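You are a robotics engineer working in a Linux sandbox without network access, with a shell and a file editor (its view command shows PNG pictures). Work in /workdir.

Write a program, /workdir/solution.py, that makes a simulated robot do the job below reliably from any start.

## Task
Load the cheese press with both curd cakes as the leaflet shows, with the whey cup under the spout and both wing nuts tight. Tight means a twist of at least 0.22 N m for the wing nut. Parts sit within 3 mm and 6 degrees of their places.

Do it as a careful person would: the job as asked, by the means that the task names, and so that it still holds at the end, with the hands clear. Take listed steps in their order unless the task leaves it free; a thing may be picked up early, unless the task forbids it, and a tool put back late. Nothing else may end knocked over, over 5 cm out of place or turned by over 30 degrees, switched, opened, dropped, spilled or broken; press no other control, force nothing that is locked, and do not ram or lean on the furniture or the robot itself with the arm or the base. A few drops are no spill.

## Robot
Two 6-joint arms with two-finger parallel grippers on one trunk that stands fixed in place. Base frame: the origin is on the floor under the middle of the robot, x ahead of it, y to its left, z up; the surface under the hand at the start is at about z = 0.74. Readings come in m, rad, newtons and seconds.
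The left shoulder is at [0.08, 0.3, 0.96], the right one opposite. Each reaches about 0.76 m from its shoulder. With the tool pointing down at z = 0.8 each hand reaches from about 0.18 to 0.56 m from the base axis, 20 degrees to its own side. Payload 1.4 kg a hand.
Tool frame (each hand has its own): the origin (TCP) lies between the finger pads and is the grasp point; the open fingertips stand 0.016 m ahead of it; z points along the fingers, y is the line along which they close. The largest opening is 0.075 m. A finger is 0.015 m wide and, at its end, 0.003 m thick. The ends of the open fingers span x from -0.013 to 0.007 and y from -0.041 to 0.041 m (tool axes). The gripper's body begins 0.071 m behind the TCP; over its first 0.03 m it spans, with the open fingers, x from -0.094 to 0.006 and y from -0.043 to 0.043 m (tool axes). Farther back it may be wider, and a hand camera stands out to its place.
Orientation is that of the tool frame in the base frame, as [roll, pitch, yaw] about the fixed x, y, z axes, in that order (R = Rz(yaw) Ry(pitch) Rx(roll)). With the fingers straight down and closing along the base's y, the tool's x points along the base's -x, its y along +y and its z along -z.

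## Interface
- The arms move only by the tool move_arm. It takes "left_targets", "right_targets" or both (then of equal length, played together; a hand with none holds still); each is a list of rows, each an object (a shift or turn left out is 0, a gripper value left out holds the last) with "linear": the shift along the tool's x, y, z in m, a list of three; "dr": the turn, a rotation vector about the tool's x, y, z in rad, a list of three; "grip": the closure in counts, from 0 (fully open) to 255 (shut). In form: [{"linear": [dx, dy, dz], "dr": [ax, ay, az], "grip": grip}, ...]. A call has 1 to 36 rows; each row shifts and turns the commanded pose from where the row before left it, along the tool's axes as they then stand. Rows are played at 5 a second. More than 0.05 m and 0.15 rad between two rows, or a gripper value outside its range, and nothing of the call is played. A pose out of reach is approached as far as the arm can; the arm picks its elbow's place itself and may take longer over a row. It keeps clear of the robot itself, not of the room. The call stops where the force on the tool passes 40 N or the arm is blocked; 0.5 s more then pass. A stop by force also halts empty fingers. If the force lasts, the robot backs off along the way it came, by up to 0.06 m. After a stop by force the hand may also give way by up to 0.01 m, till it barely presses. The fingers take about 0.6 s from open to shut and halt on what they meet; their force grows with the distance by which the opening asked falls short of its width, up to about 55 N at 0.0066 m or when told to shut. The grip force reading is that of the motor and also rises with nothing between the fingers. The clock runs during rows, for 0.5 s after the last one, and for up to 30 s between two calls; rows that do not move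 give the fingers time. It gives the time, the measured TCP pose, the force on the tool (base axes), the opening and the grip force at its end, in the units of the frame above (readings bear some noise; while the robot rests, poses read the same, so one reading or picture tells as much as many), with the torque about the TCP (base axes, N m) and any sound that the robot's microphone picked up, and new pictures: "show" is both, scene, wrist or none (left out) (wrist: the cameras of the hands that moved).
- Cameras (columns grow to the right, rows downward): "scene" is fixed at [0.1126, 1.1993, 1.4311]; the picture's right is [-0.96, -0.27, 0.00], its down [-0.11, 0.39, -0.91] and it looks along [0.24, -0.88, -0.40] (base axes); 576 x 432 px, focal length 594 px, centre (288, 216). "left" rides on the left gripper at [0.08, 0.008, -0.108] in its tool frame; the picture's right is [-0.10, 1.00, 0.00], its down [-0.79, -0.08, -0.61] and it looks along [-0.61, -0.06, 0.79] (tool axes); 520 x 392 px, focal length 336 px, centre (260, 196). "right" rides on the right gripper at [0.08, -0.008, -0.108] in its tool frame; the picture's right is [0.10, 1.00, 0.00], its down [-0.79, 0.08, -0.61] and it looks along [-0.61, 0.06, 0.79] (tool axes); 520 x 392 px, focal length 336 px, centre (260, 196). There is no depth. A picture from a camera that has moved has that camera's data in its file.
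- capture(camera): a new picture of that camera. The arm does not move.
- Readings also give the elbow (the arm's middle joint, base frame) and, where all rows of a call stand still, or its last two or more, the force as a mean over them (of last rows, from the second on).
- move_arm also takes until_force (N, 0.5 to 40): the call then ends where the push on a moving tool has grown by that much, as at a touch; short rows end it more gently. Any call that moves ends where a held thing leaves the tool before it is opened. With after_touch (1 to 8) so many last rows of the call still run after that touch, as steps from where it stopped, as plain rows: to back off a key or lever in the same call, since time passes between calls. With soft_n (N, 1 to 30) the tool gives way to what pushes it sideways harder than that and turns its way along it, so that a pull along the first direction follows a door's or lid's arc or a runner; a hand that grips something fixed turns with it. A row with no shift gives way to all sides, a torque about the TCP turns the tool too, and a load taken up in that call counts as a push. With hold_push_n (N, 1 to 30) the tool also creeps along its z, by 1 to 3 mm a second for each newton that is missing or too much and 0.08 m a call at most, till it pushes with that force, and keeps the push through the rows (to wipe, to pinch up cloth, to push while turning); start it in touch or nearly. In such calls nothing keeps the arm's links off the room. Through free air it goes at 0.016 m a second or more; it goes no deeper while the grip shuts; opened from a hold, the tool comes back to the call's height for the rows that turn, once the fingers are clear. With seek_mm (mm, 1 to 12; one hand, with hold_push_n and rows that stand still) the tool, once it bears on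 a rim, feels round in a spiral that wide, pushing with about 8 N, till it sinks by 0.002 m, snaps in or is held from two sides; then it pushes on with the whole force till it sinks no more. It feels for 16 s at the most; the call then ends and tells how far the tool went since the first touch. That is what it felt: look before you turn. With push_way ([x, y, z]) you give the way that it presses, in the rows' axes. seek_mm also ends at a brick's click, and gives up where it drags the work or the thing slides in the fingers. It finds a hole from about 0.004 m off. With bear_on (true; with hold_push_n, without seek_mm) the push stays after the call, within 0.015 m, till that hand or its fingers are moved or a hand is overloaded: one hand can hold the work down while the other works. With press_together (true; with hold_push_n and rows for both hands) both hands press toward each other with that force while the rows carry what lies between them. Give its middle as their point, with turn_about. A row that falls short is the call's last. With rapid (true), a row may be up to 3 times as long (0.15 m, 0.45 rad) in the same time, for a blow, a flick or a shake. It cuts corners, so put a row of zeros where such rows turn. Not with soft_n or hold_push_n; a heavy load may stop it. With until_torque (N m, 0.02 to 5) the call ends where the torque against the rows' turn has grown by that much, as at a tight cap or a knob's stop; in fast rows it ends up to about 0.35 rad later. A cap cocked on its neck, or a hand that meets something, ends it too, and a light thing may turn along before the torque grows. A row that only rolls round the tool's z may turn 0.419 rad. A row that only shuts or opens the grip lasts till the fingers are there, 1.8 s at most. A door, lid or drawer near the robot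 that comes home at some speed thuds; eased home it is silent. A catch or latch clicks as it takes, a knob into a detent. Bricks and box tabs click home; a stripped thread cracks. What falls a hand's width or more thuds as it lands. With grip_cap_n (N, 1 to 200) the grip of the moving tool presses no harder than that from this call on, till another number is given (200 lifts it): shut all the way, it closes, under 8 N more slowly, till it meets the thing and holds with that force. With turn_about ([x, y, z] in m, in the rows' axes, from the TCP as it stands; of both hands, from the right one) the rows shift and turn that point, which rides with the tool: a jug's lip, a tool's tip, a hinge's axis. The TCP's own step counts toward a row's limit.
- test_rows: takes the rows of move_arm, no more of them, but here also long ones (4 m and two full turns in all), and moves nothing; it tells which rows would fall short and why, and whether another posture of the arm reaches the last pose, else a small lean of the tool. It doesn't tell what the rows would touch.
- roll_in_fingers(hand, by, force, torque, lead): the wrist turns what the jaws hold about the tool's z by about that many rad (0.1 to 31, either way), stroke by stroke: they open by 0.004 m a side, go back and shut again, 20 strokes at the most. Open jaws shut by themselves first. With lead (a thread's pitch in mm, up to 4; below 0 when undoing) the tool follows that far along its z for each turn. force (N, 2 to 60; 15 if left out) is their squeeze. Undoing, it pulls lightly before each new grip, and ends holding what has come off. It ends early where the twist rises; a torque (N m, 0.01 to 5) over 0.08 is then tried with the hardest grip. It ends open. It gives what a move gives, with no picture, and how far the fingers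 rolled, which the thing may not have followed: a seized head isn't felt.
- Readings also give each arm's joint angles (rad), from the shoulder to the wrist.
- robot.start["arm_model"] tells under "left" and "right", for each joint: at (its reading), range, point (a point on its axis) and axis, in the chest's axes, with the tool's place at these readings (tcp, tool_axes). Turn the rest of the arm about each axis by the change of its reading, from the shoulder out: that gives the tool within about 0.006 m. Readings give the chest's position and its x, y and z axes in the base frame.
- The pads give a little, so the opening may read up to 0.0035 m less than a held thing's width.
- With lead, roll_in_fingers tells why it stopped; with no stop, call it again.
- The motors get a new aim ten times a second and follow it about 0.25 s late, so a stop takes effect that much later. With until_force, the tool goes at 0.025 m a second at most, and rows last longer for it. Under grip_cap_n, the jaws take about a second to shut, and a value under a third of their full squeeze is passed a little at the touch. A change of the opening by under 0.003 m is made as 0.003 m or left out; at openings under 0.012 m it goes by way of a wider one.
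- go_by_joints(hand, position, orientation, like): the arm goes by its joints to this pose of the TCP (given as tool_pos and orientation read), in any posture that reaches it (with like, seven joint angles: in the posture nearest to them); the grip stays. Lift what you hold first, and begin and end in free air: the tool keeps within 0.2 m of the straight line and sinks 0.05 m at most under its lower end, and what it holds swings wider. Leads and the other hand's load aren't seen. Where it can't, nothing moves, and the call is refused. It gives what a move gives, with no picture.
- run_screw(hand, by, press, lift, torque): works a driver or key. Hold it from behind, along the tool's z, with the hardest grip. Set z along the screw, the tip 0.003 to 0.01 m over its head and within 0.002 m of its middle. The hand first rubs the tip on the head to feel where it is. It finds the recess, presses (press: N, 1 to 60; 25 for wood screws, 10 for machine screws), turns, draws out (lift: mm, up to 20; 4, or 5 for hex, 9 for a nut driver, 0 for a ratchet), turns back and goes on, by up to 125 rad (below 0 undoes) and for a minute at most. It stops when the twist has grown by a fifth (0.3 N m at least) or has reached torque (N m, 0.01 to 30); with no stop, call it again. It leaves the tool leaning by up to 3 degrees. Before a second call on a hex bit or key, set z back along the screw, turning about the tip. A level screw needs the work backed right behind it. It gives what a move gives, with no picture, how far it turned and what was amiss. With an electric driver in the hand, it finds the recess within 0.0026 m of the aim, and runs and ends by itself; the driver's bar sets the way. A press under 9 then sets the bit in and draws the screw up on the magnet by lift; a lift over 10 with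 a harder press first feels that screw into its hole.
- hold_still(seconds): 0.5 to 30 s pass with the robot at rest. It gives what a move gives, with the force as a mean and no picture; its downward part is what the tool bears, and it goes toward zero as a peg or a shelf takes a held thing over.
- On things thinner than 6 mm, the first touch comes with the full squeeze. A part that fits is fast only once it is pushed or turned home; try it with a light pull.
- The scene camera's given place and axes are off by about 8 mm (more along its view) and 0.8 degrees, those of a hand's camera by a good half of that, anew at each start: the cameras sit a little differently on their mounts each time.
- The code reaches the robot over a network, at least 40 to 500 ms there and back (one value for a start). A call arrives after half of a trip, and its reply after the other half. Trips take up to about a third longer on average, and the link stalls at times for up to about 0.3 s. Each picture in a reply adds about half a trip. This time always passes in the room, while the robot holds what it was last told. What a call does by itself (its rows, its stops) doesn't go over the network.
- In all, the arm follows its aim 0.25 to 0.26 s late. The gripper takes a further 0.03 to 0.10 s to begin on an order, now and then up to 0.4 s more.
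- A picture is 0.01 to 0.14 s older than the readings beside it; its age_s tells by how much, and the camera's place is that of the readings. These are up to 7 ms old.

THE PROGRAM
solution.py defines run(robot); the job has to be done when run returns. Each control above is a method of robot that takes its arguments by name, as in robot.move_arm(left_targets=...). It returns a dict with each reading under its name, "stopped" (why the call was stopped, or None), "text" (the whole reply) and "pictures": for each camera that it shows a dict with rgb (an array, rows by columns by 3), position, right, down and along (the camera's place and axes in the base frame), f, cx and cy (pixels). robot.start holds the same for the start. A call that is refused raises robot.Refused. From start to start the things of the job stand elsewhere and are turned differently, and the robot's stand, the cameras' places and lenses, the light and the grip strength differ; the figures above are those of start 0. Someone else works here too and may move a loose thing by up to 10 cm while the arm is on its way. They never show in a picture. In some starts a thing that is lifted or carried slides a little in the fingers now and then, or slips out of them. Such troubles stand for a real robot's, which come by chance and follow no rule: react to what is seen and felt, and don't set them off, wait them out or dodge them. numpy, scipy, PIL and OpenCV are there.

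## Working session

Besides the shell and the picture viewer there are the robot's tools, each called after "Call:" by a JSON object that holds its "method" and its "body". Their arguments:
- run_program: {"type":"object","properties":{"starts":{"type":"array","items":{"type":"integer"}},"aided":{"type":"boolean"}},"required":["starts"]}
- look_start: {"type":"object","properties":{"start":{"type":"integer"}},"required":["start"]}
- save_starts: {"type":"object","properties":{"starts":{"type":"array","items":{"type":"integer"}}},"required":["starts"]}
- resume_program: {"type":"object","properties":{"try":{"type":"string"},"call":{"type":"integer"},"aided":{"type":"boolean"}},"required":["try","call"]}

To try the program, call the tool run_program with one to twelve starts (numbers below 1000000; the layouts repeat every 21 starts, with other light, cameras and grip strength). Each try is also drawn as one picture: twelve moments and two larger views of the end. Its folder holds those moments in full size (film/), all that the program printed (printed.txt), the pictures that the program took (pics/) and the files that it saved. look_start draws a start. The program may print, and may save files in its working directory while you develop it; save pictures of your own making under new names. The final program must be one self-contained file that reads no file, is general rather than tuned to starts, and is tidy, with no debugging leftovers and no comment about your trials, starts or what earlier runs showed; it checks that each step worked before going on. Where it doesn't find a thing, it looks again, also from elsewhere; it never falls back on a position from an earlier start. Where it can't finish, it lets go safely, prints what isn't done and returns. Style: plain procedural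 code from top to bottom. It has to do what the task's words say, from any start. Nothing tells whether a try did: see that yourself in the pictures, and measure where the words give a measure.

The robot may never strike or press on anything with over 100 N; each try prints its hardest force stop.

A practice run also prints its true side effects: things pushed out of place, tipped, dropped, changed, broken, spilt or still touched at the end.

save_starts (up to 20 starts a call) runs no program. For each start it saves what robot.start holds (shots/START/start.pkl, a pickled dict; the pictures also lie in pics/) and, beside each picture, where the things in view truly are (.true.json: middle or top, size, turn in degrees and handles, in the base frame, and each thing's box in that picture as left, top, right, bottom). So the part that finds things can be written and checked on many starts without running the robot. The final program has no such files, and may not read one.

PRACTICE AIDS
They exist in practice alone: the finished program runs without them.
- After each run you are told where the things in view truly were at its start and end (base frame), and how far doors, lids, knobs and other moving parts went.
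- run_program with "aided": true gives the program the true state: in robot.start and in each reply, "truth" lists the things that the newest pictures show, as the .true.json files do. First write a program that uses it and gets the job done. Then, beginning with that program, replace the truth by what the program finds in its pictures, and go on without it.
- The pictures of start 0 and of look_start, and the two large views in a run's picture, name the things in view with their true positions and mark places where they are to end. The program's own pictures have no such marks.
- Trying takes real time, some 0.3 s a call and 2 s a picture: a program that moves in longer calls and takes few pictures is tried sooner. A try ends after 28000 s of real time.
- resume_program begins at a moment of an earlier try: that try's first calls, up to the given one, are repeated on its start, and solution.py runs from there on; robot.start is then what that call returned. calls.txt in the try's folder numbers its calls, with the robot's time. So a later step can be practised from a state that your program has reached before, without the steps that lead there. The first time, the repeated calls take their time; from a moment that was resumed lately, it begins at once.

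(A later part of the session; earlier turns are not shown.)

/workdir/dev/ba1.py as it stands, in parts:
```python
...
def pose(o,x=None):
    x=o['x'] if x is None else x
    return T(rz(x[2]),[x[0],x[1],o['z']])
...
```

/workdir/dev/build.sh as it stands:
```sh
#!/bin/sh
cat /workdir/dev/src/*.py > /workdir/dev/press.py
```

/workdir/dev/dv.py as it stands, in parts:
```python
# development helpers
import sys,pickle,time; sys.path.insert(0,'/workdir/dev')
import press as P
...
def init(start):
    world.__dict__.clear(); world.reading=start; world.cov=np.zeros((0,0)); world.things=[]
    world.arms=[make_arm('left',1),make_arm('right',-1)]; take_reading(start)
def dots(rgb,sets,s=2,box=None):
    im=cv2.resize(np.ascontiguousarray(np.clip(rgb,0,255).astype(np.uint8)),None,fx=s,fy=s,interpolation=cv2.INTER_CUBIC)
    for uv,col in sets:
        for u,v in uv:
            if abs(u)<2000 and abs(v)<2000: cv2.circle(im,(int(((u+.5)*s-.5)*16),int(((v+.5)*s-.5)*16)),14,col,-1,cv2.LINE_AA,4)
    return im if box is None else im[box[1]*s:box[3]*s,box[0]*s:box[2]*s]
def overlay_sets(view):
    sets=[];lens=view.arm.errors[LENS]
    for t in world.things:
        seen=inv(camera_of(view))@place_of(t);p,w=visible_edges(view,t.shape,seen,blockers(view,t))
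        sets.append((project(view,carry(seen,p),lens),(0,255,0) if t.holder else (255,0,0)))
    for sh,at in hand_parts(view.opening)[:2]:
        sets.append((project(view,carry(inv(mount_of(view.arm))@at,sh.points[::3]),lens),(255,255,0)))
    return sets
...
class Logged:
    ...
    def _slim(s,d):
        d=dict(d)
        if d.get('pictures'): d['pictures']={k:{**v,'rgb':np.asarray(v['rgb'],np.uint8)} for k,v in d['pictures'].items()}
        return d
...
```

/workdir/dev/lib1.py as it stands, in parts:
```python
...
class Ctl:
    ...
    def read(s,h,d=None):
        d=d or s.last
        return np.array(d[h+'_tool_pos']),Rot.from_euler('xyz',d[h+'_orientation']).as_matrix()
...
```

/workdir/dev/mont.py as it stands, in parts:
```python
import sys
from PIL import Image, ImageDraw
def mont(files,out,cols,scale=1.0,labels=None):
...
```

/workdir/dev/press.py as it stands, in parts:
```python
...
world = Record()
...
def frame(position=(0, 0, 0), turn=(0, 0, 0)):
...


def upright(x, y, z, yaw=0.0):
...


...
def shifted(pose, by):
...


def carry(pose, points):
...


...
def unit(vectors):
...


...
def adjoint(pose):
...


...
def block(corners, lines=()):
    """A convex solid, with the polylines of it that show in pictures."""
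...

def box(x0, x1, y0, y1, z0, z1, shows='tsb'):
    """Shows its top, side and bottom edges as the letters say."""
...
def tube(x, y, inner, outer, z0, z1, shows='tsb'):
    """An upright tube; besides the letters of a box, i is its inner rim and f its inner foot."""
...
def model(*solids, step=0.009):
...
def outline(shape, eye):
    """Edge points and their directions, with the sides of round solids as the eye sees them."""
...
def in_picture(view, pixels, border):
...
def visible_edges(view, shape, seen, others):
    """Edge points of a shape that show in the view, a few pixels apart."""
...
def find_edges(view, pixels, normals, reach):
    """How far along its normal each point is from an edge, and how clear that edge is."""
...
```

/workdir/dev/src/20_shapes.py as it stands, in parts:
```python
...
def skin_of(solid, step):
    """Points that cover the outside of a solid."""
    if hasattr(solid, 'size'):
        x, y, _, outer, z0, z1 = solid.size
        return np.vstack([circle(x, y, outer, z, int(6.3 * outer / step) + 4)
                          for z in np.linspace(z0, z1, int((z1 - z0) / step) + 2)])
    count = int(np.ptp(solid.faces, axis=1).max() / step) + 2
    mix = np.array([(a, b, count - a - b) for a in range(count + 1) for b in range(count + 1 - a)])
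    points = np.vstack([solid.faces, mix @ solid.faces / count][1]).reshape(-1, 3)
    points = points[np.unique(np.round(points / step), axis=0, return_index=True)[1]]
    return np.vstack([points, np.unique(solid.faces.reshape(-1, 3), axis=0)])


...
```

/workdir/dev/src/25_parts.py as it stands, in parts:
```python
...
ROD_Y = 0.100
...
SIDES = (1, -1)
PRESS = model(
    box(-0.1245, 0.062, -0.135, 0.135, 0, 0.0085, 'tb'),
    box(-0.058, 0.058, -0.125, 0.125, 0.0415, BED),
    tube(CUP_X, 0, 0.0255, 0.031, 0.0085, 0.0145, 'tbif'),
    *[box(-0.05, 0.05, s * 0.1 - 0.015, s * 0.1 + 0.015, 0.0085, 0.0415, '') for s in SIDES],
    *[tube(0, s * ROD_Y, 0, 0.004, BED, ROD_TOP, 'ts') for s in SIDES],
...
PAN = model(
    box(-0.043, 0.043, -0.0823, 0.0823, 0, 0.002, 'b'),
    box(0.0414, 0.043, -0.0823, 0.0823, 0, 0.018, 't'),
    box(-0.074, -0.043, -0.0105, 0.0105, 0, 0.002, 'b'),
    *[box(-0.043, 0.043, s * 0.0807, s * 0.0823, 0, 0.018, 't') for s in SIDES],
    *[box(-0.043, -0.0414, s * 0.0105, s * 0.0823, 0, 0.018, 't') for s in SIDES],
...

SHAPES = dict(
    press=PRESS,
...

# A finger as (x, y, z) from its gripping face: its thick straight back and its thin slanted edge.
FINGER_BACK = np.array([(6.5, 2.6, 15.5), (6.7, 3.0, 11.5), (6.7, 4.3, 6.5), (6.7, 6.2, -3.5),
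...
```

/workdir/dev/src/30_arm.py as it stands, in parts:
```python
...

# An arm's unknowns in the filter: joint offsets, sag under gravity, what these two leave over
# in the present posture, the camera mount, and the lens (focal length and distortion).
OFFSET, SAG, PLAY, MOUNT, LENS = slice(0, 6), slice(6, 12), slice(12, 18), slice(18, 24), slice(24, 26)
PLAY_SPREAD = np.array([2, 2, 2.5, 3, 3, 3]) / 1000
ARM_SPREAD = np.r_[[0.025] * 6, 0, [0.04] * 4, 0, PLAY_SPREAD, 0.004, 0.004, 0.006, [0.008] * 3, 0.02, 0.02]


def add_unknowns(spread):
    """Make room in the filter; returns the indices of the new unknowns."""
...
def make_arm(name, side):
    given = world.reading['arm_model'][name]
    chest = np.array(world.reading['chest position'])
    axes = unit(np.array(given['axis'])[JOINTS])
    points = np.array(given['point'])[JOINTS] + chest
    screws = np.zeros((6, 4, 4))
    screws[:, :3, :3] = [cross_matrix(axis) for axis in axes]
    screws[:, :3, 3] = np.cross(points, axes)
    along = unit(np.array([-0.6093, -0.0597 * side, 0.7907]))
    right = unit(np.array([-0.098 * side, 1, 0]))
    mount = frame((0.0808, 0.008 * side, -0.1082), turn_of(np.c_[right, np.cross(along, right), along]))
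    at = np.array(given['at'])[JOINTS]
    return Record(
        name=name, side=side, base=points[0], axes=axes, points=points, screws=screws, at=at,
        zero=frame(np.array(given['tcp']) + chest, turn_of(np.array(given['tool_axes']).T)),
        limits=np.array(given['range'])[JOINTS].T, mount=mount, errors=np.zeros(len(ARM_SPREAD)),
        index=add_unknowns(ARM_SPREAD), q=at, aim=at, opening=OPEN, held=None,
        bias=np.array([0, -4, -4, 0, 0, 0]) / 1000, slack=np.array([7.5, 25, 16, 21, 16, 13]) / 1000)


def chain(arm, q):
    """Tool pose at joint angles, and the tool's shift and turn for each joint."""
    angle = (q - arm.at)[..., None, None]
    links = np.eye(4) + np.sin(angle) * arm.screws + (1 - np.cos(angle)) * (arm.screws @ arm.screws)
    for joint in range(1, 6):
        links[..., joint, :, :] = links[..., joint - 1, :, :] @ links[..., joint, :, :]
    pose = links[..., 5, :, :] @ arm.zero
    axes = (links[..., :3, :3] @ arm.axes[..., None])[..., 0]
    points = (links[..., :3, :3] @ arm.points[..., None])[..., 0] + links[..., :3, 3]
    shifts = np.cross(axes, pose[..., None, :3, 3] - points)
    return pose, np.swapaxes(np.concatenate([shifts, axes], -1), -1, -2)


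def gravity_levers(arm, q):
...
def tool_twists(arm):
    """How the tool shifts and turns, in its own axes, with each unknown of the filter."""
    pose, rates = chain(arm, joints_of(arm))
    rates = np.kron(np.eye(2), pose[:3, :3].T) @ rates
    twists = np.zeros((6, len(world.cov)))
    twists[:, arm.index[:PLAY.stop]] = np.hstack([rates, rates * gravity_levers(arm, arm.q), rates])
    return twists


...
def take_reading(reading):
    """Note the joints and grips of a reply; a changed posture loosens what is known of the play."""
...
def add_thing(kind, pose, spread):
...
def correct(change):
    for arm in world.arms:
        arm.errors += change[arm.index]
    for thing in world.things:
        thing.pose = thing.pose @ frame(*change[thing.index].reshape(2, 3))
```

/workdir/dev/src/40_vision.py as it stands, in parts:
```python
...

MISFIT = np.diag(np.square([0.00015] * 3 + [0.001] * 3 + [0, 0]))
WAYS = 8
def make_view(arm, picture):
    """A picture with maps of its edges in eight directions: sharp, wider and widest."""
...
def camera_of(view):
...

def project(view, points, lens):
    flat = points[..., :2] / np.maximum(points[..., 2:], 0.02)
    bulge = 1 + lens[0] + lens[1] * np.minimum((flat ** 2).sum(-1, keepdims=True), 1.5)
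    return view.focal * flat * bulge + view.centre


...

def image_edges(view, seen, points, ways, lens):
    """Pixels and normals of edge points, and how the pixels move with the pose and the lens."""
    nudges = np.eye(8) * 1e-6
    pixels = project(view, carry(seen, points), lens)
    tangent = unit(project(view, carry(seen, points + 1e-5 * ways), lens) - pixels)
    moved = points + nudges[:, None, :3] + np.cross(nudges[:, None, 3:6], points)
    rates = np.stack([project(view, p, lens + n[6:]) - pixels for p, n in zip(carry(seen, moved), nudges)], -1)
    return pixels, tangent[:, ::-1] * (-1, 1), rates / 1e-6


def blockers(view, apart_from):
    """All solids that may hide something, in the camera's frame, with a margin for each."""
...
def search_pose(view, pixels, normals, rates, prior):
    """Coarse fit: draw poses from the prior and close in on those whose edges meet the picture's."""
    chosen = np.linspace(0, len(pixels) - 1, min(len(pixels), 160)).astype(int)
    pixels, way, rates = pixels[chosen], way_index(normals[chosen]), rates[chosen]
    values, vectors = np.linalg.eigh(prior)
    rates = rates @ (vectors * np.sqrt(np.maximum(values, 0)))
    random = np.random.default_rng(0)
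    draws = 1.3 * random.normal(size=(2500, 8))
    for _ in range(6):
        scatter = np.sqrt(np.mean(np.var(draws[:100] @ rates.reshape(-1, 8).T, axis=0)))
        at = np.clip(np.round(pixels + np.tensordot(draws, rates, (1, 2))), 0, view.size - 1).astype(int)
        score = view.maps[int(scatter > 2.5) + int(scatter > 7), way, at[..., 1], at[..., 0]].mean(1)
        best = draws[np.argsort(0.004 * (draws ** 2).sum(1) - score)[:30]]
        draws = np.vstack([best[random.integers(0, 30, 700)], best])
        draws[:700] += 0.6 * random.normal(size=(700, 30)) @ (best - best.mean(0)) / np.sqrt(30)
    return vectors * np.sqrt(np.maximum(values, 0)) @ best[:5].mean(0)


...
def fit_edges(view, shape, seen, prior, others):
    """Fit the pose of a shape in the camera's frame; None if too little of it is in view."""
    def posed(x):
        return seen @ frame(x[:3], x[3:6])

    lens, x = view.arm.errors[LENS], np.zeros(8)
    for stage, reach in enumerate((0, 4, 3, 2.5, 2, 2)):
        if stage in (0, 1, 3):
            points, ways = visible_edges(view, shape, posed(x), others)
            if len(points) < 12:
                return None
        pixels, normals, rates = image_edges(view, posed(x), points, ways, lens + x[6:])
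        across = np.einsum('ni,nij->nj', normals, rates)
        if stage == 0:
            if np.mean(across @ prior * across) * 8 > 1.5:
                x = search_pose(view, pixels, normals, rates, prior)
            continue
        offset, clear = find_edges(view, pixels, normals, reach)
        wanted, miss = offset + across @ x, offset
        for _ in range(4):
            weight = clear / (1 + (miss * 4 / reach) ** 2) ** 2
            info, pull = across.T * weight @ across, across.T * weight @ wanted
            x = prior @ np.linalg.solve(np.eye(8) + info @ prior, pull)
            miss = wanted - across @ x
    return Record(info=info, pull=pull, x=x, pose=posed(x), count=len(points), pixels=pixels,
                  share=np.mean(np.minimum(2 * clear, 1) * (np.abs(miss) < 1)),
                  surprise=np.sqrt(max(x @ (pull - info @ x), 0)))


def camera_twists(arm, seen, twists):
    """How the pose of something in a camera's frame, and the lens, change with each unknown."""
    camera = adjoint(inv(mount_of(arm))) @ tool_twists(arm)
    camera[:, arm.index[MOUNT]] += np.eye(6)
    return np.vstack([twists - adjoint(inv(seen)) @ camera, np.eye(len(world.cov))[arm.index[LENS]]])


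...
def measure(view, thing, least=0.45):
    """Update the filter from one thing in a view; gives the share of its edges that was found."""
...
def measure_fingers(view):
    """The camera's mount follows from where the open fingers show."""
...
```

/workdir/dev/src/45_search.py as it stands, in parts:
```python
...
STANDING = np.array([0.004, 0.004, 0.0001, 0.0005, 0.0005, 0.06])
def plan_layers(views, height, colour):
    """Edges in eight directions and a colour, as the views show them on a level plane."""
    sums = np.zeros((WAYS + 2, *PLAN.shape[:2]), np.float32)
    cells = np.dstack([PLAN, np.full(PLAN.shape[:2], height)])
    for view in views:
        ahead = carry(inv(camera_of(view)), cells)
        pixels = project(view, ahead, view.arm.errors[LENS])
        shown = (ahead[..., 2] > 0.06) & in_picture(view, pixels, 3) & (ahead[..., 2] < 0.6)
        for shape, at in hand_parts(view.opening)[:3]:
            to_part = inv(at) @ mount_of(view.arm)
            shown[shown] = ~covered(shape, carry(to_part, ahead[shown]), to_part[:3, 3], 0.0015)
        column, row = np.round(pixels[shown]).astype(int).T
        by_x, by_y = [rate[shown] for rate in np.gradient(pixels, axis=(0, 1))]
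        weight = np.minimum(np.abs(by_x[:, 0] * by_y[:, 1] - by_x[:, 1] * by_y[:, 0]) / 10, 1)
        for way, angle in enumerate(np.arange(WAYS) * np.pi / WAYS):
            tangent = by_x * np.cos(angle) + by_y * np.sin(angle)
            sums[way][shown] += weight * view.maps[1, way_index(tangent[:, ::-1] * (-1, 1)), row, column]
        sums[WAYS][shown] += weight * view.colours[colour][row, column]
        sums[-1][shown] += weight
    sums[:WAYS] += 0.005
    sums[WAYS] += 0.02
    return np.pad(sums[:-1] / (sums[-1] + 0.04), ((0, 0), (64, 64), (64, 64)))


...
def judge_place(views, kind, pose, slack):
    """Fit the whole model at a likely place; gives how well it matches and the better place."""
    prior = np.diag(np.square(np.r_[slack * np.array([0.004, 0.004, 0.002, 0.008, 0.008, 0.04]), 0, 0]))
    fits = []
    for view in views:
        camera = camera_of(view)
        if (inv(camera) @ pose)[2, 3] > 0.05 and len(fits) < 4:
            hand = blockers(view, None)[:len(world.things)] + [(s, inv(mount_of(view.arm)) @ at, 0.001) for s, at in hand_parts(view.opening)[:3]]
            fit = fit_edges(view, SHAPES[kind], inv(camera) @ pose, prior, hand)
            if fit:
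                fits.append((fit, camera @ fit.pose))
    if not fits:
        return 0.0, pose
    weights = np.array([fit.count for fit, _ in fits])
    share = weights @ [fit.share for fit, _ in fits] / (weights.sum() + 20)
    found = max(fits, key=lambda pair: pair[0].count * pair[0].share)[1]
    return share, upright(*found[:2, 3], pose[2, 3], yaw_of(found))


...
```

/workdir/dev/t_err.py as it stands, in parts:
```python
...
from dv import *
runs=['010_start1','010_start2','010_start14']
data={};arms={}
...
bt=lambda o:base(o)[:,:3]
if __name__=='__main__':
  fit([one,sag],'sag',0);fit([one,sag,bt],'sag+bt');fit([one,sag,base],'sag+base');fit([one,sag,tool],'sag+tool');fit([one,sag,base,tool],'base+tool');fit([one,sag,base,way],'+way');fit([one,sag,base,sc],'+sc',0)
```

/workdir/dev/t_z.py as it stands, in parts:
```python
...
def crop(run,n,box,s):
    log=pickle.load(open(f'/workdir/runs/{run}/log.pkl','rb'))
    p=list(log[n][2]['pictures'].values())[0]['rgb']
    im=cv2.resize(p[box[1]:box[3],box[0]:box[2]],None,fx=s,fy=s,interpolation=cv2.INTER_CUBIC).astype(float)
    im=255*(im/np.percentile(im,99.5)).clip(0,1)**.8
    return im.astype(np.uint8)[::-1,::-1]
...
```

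```bash
cd /workdir; cp -r dev/src dev/src_v1; python3 - <<'E'
import re
p='dev/src/30_arm.py';s=open(p).read()
s=s.replace('''# An arm's unknowns in the filter: joint offsets, sag under gravity, what these two leave over
# in the present posture, the camera mount, and the lens (focal length and distortion).
OFFSET, SAG, PLAY, MOUNT, LENS = slice(0, 6), slice(6, 12), slice(12, 18), slice(18, 24), slice(24, 26)
PLAY_SPREAD = np.array([2, 2, 2.5, 3, 3, 3]) / 1000
ARM_SPREAD = np.r_[[0.025] * 6, 0, [0.04] * 4, 0, PLAY_SPREAD, 0.004, 0.004, 0.006, [0.008] * 3, 0.02, 0.02]
''','''# An arm's unknowns in the filter: joint offsets, sag under gravity, what these two leave over
# in the present posture, how the arm stands on the trunk, and how the camera sits on the hand.
OFFSET, SAG, PLAY, STAND, MOUNT = [slice(k, k + 6) for k in range(0, 30, 6)]
PLAY_SPREAD = np.array([1, 1, 1.2, 1.5, 1.5, 1.5]) / 1000
ARM_SPREAD = np.r_[12, 25, 25, 40, 25, 40, 0, 25, 25, 40, 40, 0, 1000 * PLAY_SPREAD,
                   4, 2, 2, 5, 12, 0, 4, 4, 6, 8, 8, 8] / 1000
ARM_USUAL = np.r_[[0] * 6, 0, 20, 10, 70, 0, 0, [0] * 10, -10, [0] * 7] / 1000
''')
s=s.replace("errors=np.zeros(len(ARM_SPREAD)),","errors=ARM_USUAL.copy(),")
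s=s.replace("index=add_unknowns(ARM_SPREAD), q=at,","index=add_unknowns(ARM_SPREAD), stand=np.eye(4), q=at,")
s=s.replace('''    for joint in range(1, 6):
        links''','''    links[..., 0, :, :] = arm.stand @ links[..., 0, :, :]
    for joint in range(1, 6):
        links''')
s=s.replace('''    twists[:, arm.index[:PLAY.stop]] = np.hstack([rates, rates * gravity_levers(arm, arm.q), rates])
''','''    twists[:, arm.index[:STAND.stop]] = np.hstack([rates, rates * gravity_levers(arm, arm.q), rates,
                                                   adjoint(inv(pose) @ frame(arm.base))])
''')
s=s.replace('''        arm.errors += change[arm.index]
''','''        arm.errors += change[arm.index]
        arm.stand = frame(arm.base) @ frame(*arm.errors[STAND].reshape(2, 3)) @ frame(-arm.base)
''')
open(p,'w').write(s)
p='dev/src/40_vision.py';s=open(p).read()
s=s.replace("[0.001] * 3 + [0, 0]))","[0.001] * 3))")
s=s.replace('''def project(view, points, lens):
    flat = points[..., :2] / np.maximum(points[..., 2:], 0.02)
    bulge = 1 + lens[0] + lens[1] * np.minimum((flat ** 2).sum(-1, keepdims=True), 1.5)
    return view.focal * flat * bulge + view.centre
''','''def project(view, points):
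    return view.focal * points[..., :2] / np.maximum(points[..., 2:], 0.02) + view.centre
''')
s=s.replace('''def image_edges(view, seen, points, ways, lens):
    """Pixels and normals of edge points, and how the pixels move with the pose and the lens."""
    nudges = np.eye(8) * 1e-6
    pixels = project(view, carry(seen, points), lens)
    tangent = unit(project(view, carry(seen, points + 1e-5 * ways), lens) - pixels)
    moved = points + nudges[:, None, :3] + np.cross(nudges[:, None, 3:6], points)
    rates = np.stack([project(view, p, lens + n[6:]) - pixels for p, n in zip(carry(seen, moved), nudges)], -1)
    return pixels, tangent[:, ::-1] * (-1, 1), rates / 1e-6
''','''def image_edges(view, seen, points, ways):
    """Pixels and normals of edge points, and how the pixels move with the pose."""
    nudges = np.eye(6)[:, None] * 1e-6
    pixels = project(view, carry(seen, points))
    tangent = unit(project(view, carry(seen, points + 1e-5 * ways)) - pixels)
    moved = project(view, carry(seen, points + nudges[..., :3] + np.cross(nudges[..., 3:], points)))
    return pixels, tangent[:, ::-1] * (-1, 1), np.moveaxis(moved - pixels, 0, 2) / 1e-6
''')
s=s.replace(", view.arm.errors[LENS])",")").replace("size=(2500, 8)","size=(2500, 6)").replace("rates.reshape(-1, 8)","rates.reshape(-1, 6)")
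s=s.replace("seen @ frame(x[:3], x[3:6])","seen @ frame(x[:3], x[3:])").replace("lens, x = view.arm.errors[LENS], np.zeros(8)","x = np.zeros(6)").replace("points, ways, lens + x[6:])","points, ways)")
s=s.replace("* across) * 8 > 1.5","* across) * 6 > 1.5").replace("np.eye(8)","np.eye(6)")
s=s.replace("in a camera's frame, and the lens, change with","in a camera's frame changes with")
s=s.replace("return np.vstack([twists - adjoint(inv(seen)) @ camera, np.eye(len(world.cov))[arm.index[LENS]]])","return twists - adjoint(inv(seen)) @ camera")
open(p,'w').write(s)
p='dev/src/45_search.py';s=open(p).read()
s=s.replace(", view.arm.errors[LENS])",")").replace("np.square(np.r_[slack * np.array([0.004, 0.004, 0.002, 0.008, 0.008, 0.04]), 0, 0])","np.square(slack * np.array([0.004, 0.004, 0.002, 0.008, 0.008, 0.04]))")
open(p,'w').write(s)
p='dev/src/20_shapes.py';s=open(p).read()
s=s.replace("np.vstack([solid.faces, mix @ solid.faces / count][1]).reshape(-1, 3)","(mix @ solid.faces / count).reshape(-1, 3)")
open(p,'w').write(s)
p='dev/dv.py';s=open(p).read()
s=s.replace("sets=[];lens=view.arm.errors[LENS]","sets=[]").replace(",lens)",")")
s+='''
NAMES={'whey pan':'pan','cheese mould':'mould','curd cake':'cake','wooden follower':'follower','pressure bar':'bar','whey cup':'cup','wing nut':'nut','curd board':'board'}
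def true_pose(t):
    k=NAMES[t['name']];yaw=np.radians(t['yaw']+90*(k=='pan'));p=upright(*t['centre'][:2],t['foot_top_z'][0],yaw)
    return k,(p@frame((0.0155,0,0)) if k=='pan' else p)
'''
open(p,'w').write(s)
E
grep -n "LENS\|lens" dev/src/*.py; sh dev/build.sh
cat > dev/t_rep.py <<'E'
# replay without truth: things start at truth+noise with wide priors; prints innovations and final errors
import sys,pickle; sys.path.insert(0,'/workdir/dev')
from dv import *
def replay(run,verbose=False):
    log=pickle.load(open(f'/workdir/runs/{run}/log.pkl','rb'));ck=pickle.load(open(f'/workdir/runs/{run}/ck_found.pkl','rb'))
    init(log[0][2]);correct(np.zeros(len(world.cov)))
    add_thing('press',ck['things'][0].pose,np.array([.02,.02,1e-4,5e-4,5e-4,.05]))
    views=[];sur=[];L0=P.learn
    def learn(fit,tw): sur.append(fit.surprise);L0(fit,tw)
    P.learn=learn
    for n,(m,kw,r) in enumerate(log):
        if m!='capture': take_reading(r);continue
        arm=world.arms[kw['camera']=='right'];v=make_view(arm,r['pictures'][arm.name]);measure_fingers(v);v.n=n
        if n>46 and len(world.things)==1:
            off=world.things[0].pose[:3,3]*(1,1,0)-(PX[run],PY[run],0)
            for t in log[0][2]['truth']:
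                k,p=true_pose(t);add_thing(k,shifted(p,off),STANDING).true=shifted(p,off)
        sh=[(t.kind,measure(v,t,.6)) for t in world.things]
        if verbose and n>46: print(n,[(k,round(float(s),2)) for k,s in sh if s])
        v.cam=camera_of(v);v.block=[blockers(v,t) for t in world.things];v.maps=None;v.colours=None;views.append(v)
    P.learn=L0
    print(run,'surprise rms',np.sqrt(np.mean(np.square(sur))),np.percentile(sur,[50,90,99]));[print(a.errors*1e3) for a in world.arms]
    print([(t.kind,((t.pose-t.true)[:2,3]*1e3).round(1).tolist()) for t in world.things[1:]])
    pickle.dump((views,world.things),open(f'/workdir/dev/rep_{run}.pkl','wb'))
PX={'010_start1':.5366,'010_start2':.5376,'010_start14':.5896};PY={'010_start1':0,'010_start2':.05,'010_start14':0}
if __name__=='__main__': replay(sys.argv[1])
E
export OMP_NUM_THREADS=1; time ((python3 dev/t_rep.py 010_start1; python3 dev/t_rep.py 010_start14) & python3 dev/t_rep.py 010_start2; wait)
```

```text
010_start1 surprise rms 0.9672146567829331 [0.6  1.64 2.44]
[  0.51   7.47  -2.66  30.47  -0.37 -23.25   0.    15.32   4.69  81.69  32.72   0.    -0.03   0.27   0.3    0.36   0.25   0.13  -0.82  -0.64  -1.35   5.69 -16.31   0.
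  -2.16   0.32   4.88   2.78   0.08   0.27]
[ -5.41   1.6    8.58  39.58 -15.32 -46.97   0.    20.34  -9.06 102.35   8.2    0.     0.33   0.53   0.62   0.41  -0.39  -0.1    2.42   0.39  -2.12  -0.87 -16.13   0.
   1.16   1.06  -0.05   5.79   3.33  -8.05]
[('pan', [-2.9, -2.4]), ('mould', [0.1, 1.9]), ('cake', [0.1, 0.8]), ('follower', [-0.1, 0.8]), ('mould', [0.8, 0.3]), ('cake', [0.0, 0.6]), ('follower', [-0.2, -0.0]), ('bar', [0.1, -0.1]), ('cup', [1.9, 2.8]), ('nut', [-0.7, -1.2]), ('nut', [0.8, -1.0]), ('board', [-1.5, -0.9])]
010_start2 surprise rms 1.0288899774808595 [0.61 1.73 2.36]
[  8.95   3.06 -15.3   -4.59  17.97 -95.34   0.    12.94  16.03  83.54 -27.62   0.    -0.12  -0.04   0.71   0.26  -0.71  -0.18  -4.1   -2.68  -1.1    0.58  -7.06   0.
  -1.68   0.56   5.6   10.8   -2.02   2.02]
[ -0.6    8.75  -0.98  11.07   9.64 -17.71   0.    16.58  12.42  99.42  -0.96   0.    -0.12   0.02  -0.07  -0.13   0.12  -0.01   2.85   2.6   -1.6   -2.12 -21.22   0.
   5.81   2.39  -2.07   6.78  -2.11  -1.47]
[('pan', [-2.3, 2.1]), ('mould', [1.8, 1.6]), ('cake', [0.2, 0.6]), ('follower', [-0.5, -0.4]), ('mould', [0.1, -2.8]), ('cake', [0.2, 0.6]), ('follower', [-0.5, -0.2]), ('bar', [0.4, -0.5]), ('cup', [2.0, 2.3]), ('nut', [0.0, 0.0]), ('nut', [0.0, 0.0]), ('board', [-1.7, -2.6])]
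010_start14 surprise rms 0.9756215466627655 [0.68 1.62 2.59]
[-10.87  11.1   -0.24 -25.36 -26.67 -34.78   0.    17.49   8.25  64.49  -1.37   0.     0.69  -0.28   0.19   0.11  -0.51  -0.61   2.69  -0.93   0.08   2.88 -22.33   0.
   0.15   2.42  -0.56   2.09   1.54  -1.24]
[  3.89 -13.95  -1.3  -67.9   22.91 -36.08   0.    32.04  -3.4   93.57 -25.94   0.    -0.79  -0.4   -0.57  -0.46   0.59   0.24  -6.31   4.16  -0.66  -0.31  -6.66   0.
   3.57  -1.67   4.32  -1.5   -2.31   2.9 ]
[('pan', [-3.4, 0.4]), ('mould', [-1.6, -0.1]), ('cake', [0.6, -1.1]), ('follower', [1.2, -0.2]), ('mould', [-0.3, -0.3]), ('cake', [1.0, -1.1]), ('follower', [1.9, -1.2]), ('bar', [1.5, -1.1]), ('cup', [-1.7, 0.9]), ('nut', [2.1, -2.2]), ('nut', [2.7, -2.6]), ('board', [-1.2, -3.2])]
real	0m14.750s
user	0m20.530s
sys	0m1.015s
```

```bash
cd /workdir; cat > dev/t_shape.py <<'E'
import sys,pickle; sys.path.insert(0,'/workdir/dev')
from dv import *
def load(runs):
    return [pickle.load(open(f'/workdir/dev/rep_{r}.pkl','rb')) for r in runs]
def fitshape(kind,fn,par,data,sig=1.0,iters=(4,3,3,2,2,2),maxd=.3,show=None):
    names=list(par);x=np.array([par[k] for k in names],float);x0=x.copy();K=len(x)
    obs=[];things=[]
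    for views,ths in data:
        for i,t in enumerate(ths):
            if t.kind!=kind: continue
            things.append(t.pose.copy())
            for v in views:
                seen=inv(v.cam)@t.pose
                if i<len(v.block) and norm(seen[:3,3])<maxd and in_picture(v,project(v,seen[:3,3]),-30): obs.append([v,len(things)-1,v.block[i],np.zeros(6)])
    N=K+3*len(things)+6*len(obs);mk=lambda x:fn(Record(**dict(zip(names,x/1000))))
    for reach in iters:
        sh=mk(x);H=np.zeros((N,N));g=np.zeros(N);tot=cnt=0;pics=[]
        pert=[[mk(x+s*np.eye(K)[k]*.004) for s in(1,-1)] for k in range(K)]
        for n,(v,ti,bl,d) in enumerate(obs):
            seen=frame(d[:3],d[3:])@inv(v.cam)@things[ti];eye=inv(seen)[:3,3]
            p,w=visible_edges(v,sh,seen,bl)
            if len(p)<20: H[K+3*len(things)+6*n+np.arange(6),K+3*len(things)+6*n+np.arange(6)]+=1e8;continue
            allp=outline(sh,eye)[0];idx=norm(allp[None]-p[:,None],axis=2).argmin(1)
            pix,nor,rates=image_edges(v,seen,p,w);ac=np.einsum('ni,nij->nj',nor,rates)
            J=np.zeros((len(p),N))
            for k in range(K):
                for s,ps in zip((1,-1),pert[k]):
                    q=outline(ps,eye)[0]
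                    if len(q)==len(allp): J[:,k]=((project(v,carry(seen,q[idx]))-pix)*nor).sum(1)/.004*s;break
            J[:,K+3*ti:K+3*ti+3]=ac[:,[0,1,5]];o=K+3*len(things)+6*n;J[:,o:o+6]=ac@adjoint(inv(seen))
            off,cl=find_edges(v,pix,nor,reach);wt=cl/(1+(off*3/reach)**2)**2
            H+=J.T*wt@J;g+=J.T*wt@off;pr=1/np.array([.0004]*3+[.0015]*3)**2;H[o+np.arange(6),o+np.arange(6)]+=pr;g[o:o+6]-=pr*d
            tot+=np.sum(np.minimum(2*cl,1)*(np.abs(off)<1));cnt+=len(p);pics.append((np.ptp(pix,axis=0).max(),v,pix))
        H[np.arange(K),np.arange(K)]+=1/sig**2;g[:K]-=(x-x0)/sig**2
        for ti in range(len(things)): H[K+3*ti+np.arange(3),K+3*ti+np.arange(3)]+=1/np.array([.003,.003,.1])**2
        dx=np.linalg.solve(H,g);x+=dx[:K]
        for ti in range(len(things)): a=dx[K+3*ti:K+3*ti+3];things[ti]=things[ti]@upright(a[0],a[1],0,a[2])
        for n,o in enumerate(obs): o[3]+=dx[K+3*len(things)+6*n:][:6]
    sd=np.sqrt(np.diag(inv(H))[:K])
    print(kind,len(obs),'share %.2f'%(tot/cnt),' '.join(f'{k}={a:.2f}({b:.2f})' for k,a,b in zip(names,x,sd)))
    if show:
        ims=[]
        for _,v,pix in sorted(pics,key=lambda p:-p[0])[:show]:
            lo=np.maximum(pix.min(0)-8,0).astype(int);hi=(pix.max(0)+8).astype(int);s=max(2,int(460/(hi-lo).max()))
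            im=v.image[lo[1]:hi[1],lo[0]:hi[0]];ims.append(dots(255*(im/np.percentile(im,99.5))**.8,[(pix-lo,(255,0,0))],s)[::-1,::-1])
        return ims
if __name__=='__main__':
    data=load(['010_start1','010_start2','010_start14']);ims=[]
    ims+=fitshape('cup',lambda p:model(tube(0,0,p.ri,p.ro,0,p.h2,'stb'),tube(0,0,p.ri,p.rt,p.h2,p.h,'i'),tube(0,0,0,p.ri,0,p.f,'t')),dict(ri=21.5,ro=24.2,rt=23,h2=43,h=44,f=3),data,show=4)
    ims+=fitshape('cake',lambda p:model(tube(0,0,0,p.r,p.z0,p.z1,'s'),tube(0,0,0,p.rt,0,p.h,'tb')),dict(r=25.5,z0=4,z1=41,rt=23,h=45),data,show=4)
    ims+=fitshape('mould',lambda p:model(tube(0,0,p.ri,p.ro,0,p.h,'tsbi'),tube(0,0,0,p.ri,0,p.f,'t')),dict(ri=27.5,ro=29.5,h=70,f=2),data,show=4)
    ims+=fitshape('follower',lambda p:model(tube(0,0,0,p.r,0,p.t),tube(0,0,0,p.rs,p.t,p.h)),dict(r=26,t=11.5,rs=11,h=54),data,show=4)
    mont(ims,'/workdir/dev/m.png',4)
E
time python3 dev/t_shape.py
```

```text
cup 14 share 0.66 ri=21.71(0.05) ro=24.19(0.05) rt=23.00(1.00) h2=43.71(0.15) h=44.28(0.15) f=2.84(0.41)
cake 15 share 0.92 r=25.59(0.05) z0=4.00(1.00) z1=41.00(1.00) rt=23.04(0.05) h=44.95(0.16)
mould 8 share 0.92 ri=28.27(0.07) ro=29.77(0.06) h=69.75(0.13) f=2.00(1.00)
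follower 15 share 0.86 r=26.07(0.05) t=10.84(0.11) rs=11.00(0.03) h=53.14(0.10)
real	0m5.420s
user	0m8.306s
sys	0m0.600s
```

View /workdir/dev/m.png

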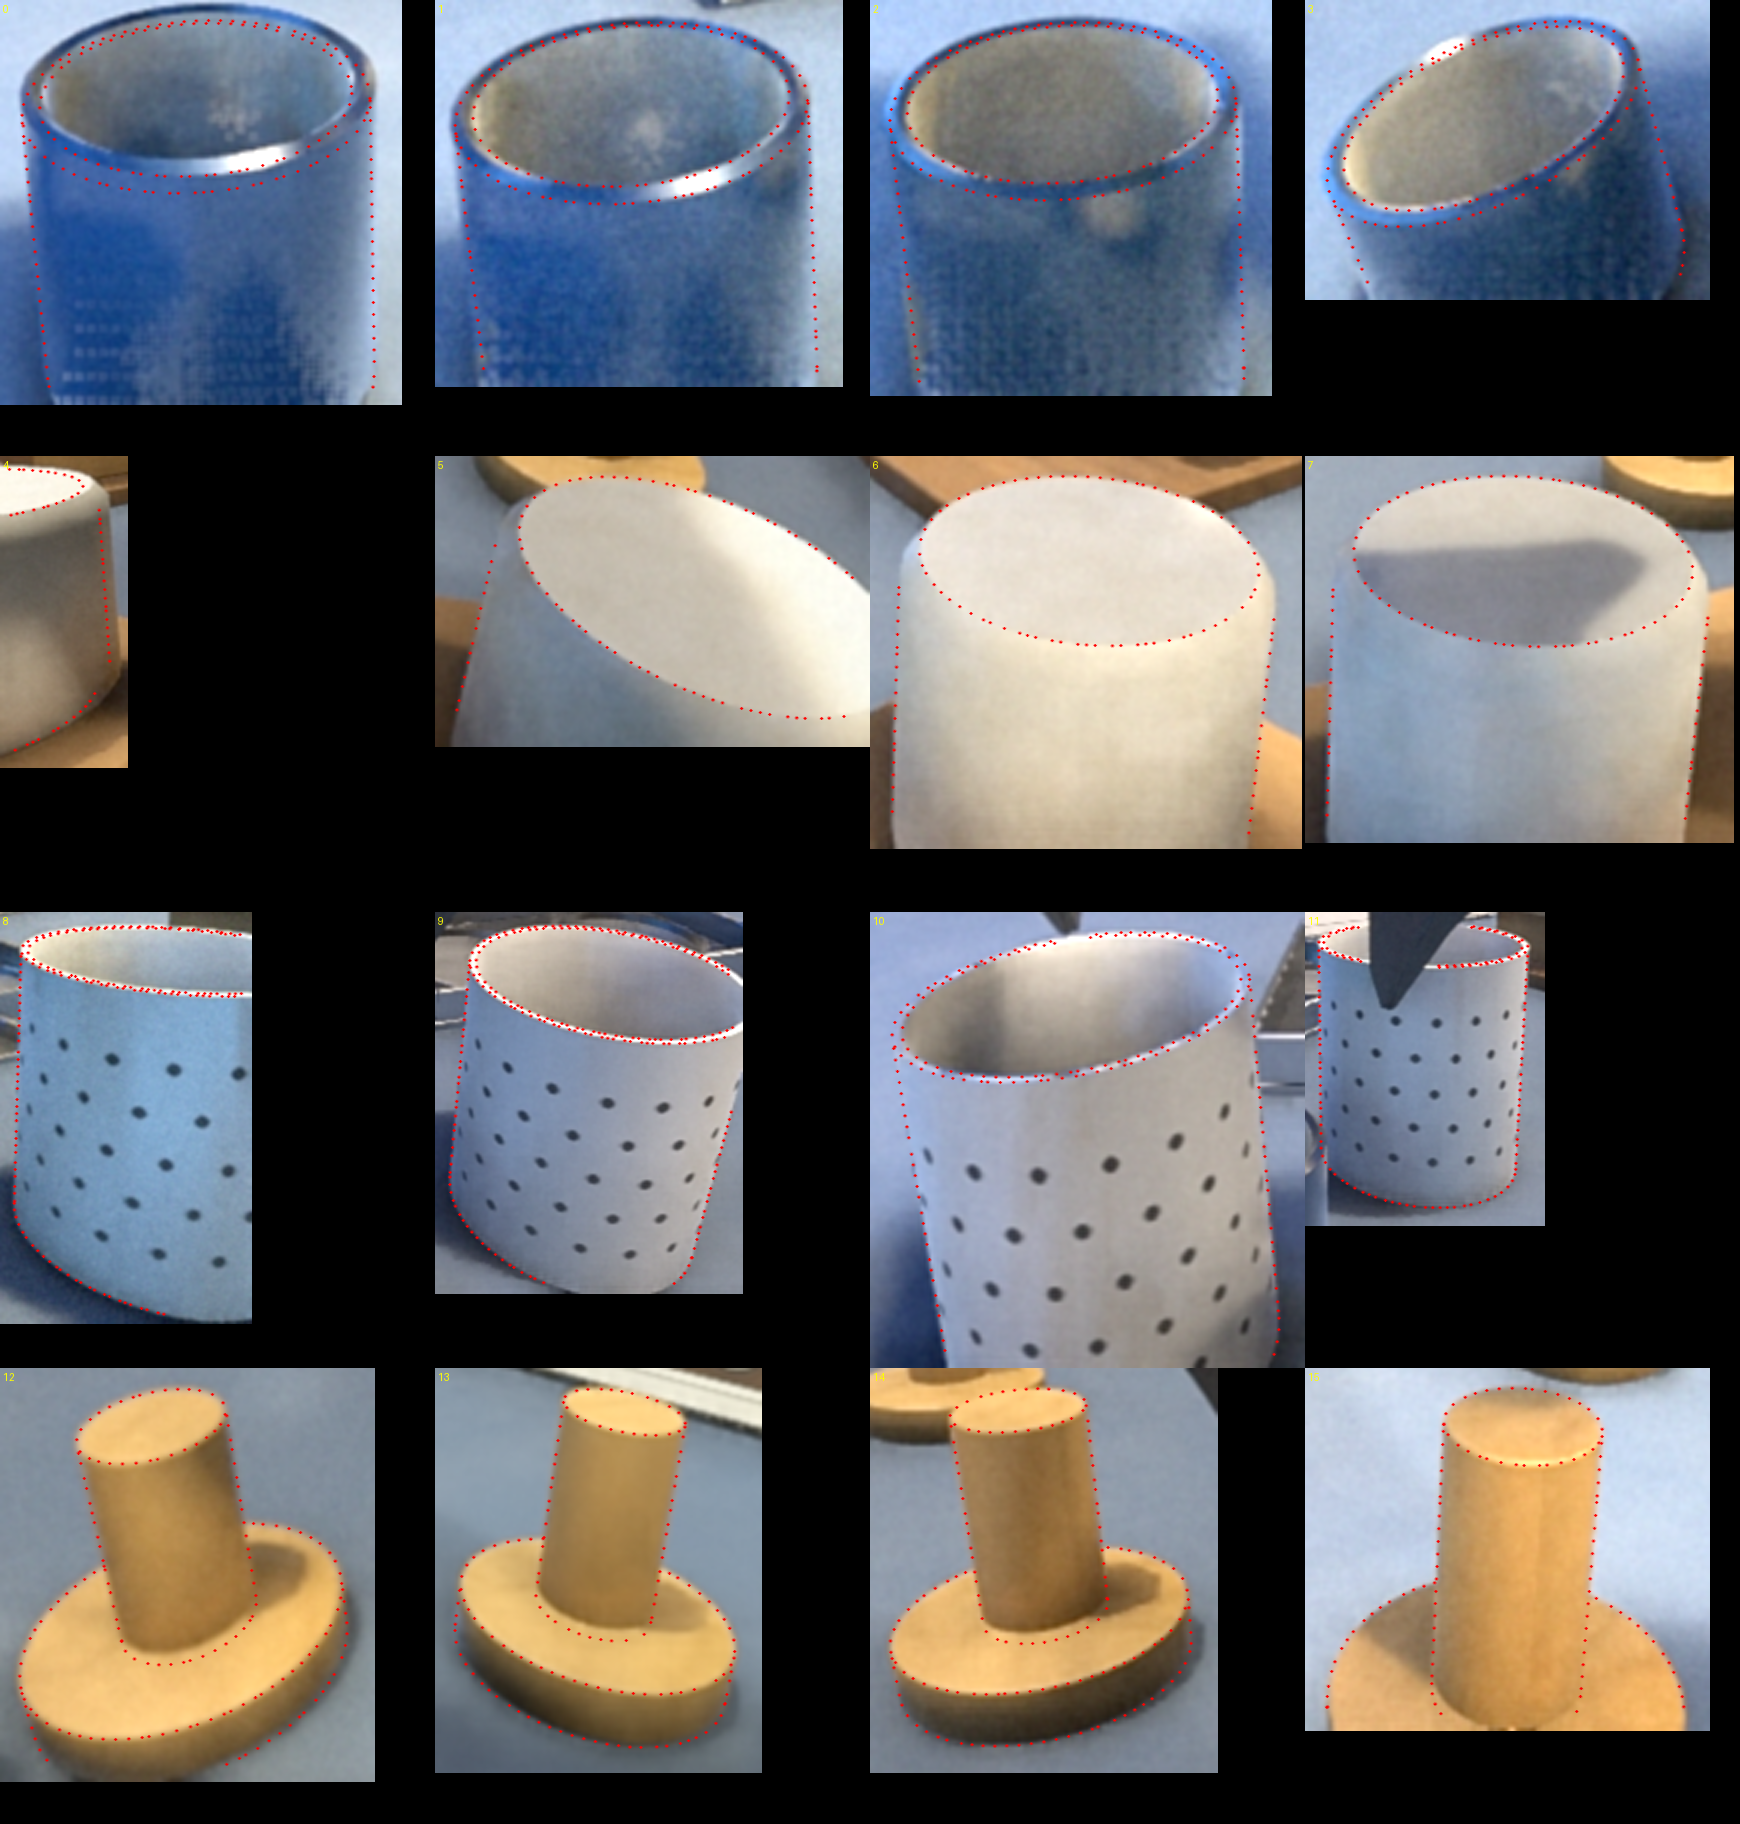

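```bash
cd /workdir; python3 - <<'E'
p='dev/src/25_parts.py';s=open(p).read()
a=s.index("SHAPES = dict(");b=s.index("# A finger as")
s=s[:a]+'''WING = np.array([(8, 3), (15.5, 4.5), (22, 14), (20.5, 20.5), (18, 22), (11, 19.5), (8, 12)]) / 1000
WINGS = [[[(s * x, y, z) for x, z in WING] for y in (-0.0018, 0.0018)] for s in SIDES]

SHAPES = dict(
    press=PRESS,
    pan=PAN,
    cup=model(tube(0, 0, 0.022, 0.024, 0, 0.043, 'sb'), tube(0, 0, 0.022, 0.0245, 0.043, 0.044, 'ti'),
              tube(0, 0, 0, 0.022, 0, 0.002, '')),
    mould=model(tube(0, 0, 0.0281, 0.0296, 0, 0.070, 'tsbi'), tube(0, 0, 0, 0.0281, 0, 0.002, '')),
    board=model(box(-0.085, 0.085, -0.045, 0.045, 0, 0.012)),
    cake=model(tube(0, 0, 0, 0.0255, 0.003, 0.042, 's'), tube(0, 0, 0, 0.023, 0, 0.045, 'tb')),
    follower=model(tube(0, 0, 0, 0.026, 0.001, 0.0115), tube(0, 0, 0, 0.011, 0.0133, 0.054), tube(0, 0, 0, 0.012, 0, 0.013, '')),
    bar=model(box(-0.12, 0.12, -0.016, 0.016, 0, 0.016),
              *[tube(s * ROD_Y, 0, 0, 0.0045, 0.0159, 0.016, 't') for s in SIDES]),
    nut=model(tube(0, 0, 0.004, 0.009, 0, 0.011, 'tsbi'), *[block(np.vstack(faces), faces) for faces in WINGS]))

'''+s[b:]
open(p,'w').write(s)
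E
sh dev/build.sh; export OMP_NUM_THREADS=1; ((python3 dev/t_rep.py 010_start1; python3 dev/t_rep.py 010_start14) & python3 dev/t_rep.py 010_start2; wait) | grep "pan"
cat > dev/t_shape2.py <<'E'
from t_shape import *
data=load(['010_start1','010_start2','010_start14']);ims=[]
ims+=fitshape('cup',lambda p:model(tube(0,0,p.ri,p.rb,0,.042,'sb'),tube(0,0,p.ri,p.ro,.042,p.h2,'t'),tube(0,0,p.ri,.0225,.042,p.h,'i')),dict(ri=22,ro=24.5,rb=24,h2=43.5,h=44),data,show=4)
ims+=fitshape('follower',lambda p:model(tube(0,0,0,p.r,p.z0,p.t),tube(0,0,0,p.rs,p.zs,p.h)),dict(r=26,z0=1,t=11.5,rs=11,zs=13.3,h=54),data,show=4)
def nut(p):
    W=[(p.x0,p.z0),(p.x1,p.z1),(p.x2,p.z2),(p.x3,p.z3),(p.x4,p.z4),(p.x5,p.z5),(p.x6,p.z6)]
    return model(tube(0,0,p.ri,p.r,0,p.h,'tsbi'),*[block(np.vstack(f),f) for f in [[[(s*x,y,z) for x,z in W] for y in(-p.t,p.t)] for s in SIDES]])
d=dict(ri=4,r=9,h=11,t=1.8)
for i,(x,z) in enumerate(WING*1000): d[f'x{i}']=x;d[f'z{i}']=z
ims+=fitshape('nut',nut,d,data,show=8,iters=(3,3,2,2,2,2))
mont(ims,'/workdir/dev/m.png',4)
E
cd dev; python3 t_shape2.py
```

```text
[('pan', [-4.2, -3.0]), ('mould', [0.6, 2.1]), ('cake', [0.3, 0.8]), ('follower', [-0.1, 0.8]), ('mould', [1.0, 0.5]), ('cake', [0.2, 0.6]), ('follower', [0.1, 0.1]), ('bar', [0.3, -0.0]), ('cup', [1.0, 2.2]), ('nut', [-0.3, -1.3]), ('nut', [0.7, -0.6]), ('board', [-1.3, -1.0])]
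[('pan', [-2.8, 1.7]), ('mould', [1.8, 1.2]), ('cake', [0.0, 0.6]), ('follower', [-0.5, -0.4]), ('mould', [0.4, -2.8]), ('cake', [-0.0, 0.6]), ('follower', [-0.5, 0.1]), ('bar', [0.2, -0.3]), ('cup', [1.8, 1.9]), ('nut', [0.2, -0.2]), ('nut', [0.6, -0.9]), ('board', [-2.2, -1.6])]
[('pan', [-3.4, 0.4]), ('mould', [-1.5, -0.0]), ('cake', [0.6, -1.1]), ('follower', [0.9, -0.2]), ('mould', [-0.2, -0.3]), ('cake', [1.0, -1.1]), ('follower', [1.9, -1.2]), ('bar', [1.6, -1.0]), ('cup', [-1.6, 0.5]), ('nut', [2.4, -2.1]), ('nut', [3.2, -2.8]), ('board', [-1.2, -3.2])]
cup 14 share 0.79 ri=21.71(0.05) ro=24.65(0.05) rb=24.19(0.07) h2=43.89(0.16) h=43.92(0.16)
follower 15 share 0.95 r=25.98(0.06) z0=0.73(0.28) t=11.43(0.26) rs=10.97(0.04) zs=13.92(0.26) h=53.56(0.19)
nut 26 share 0.91 ri=4.06(0.06) r=9.02(0.04) h=11.88(0.07) t=1.91(0.03) x0=8.12(0.95) z0=2.64(0.35) x1=15.88(0.22) z1=5.15(0.21) x2=21.85(0.11) z2=14.15(0.21) x3=20.33(0.14) z3=20.88(0.21) x4=17.87(0.25) z4=21.89(0.11) x5=11.31(0.16) z5=19.82(0.14) x6=7.99(0.41) z6=12.01(0.92)
```

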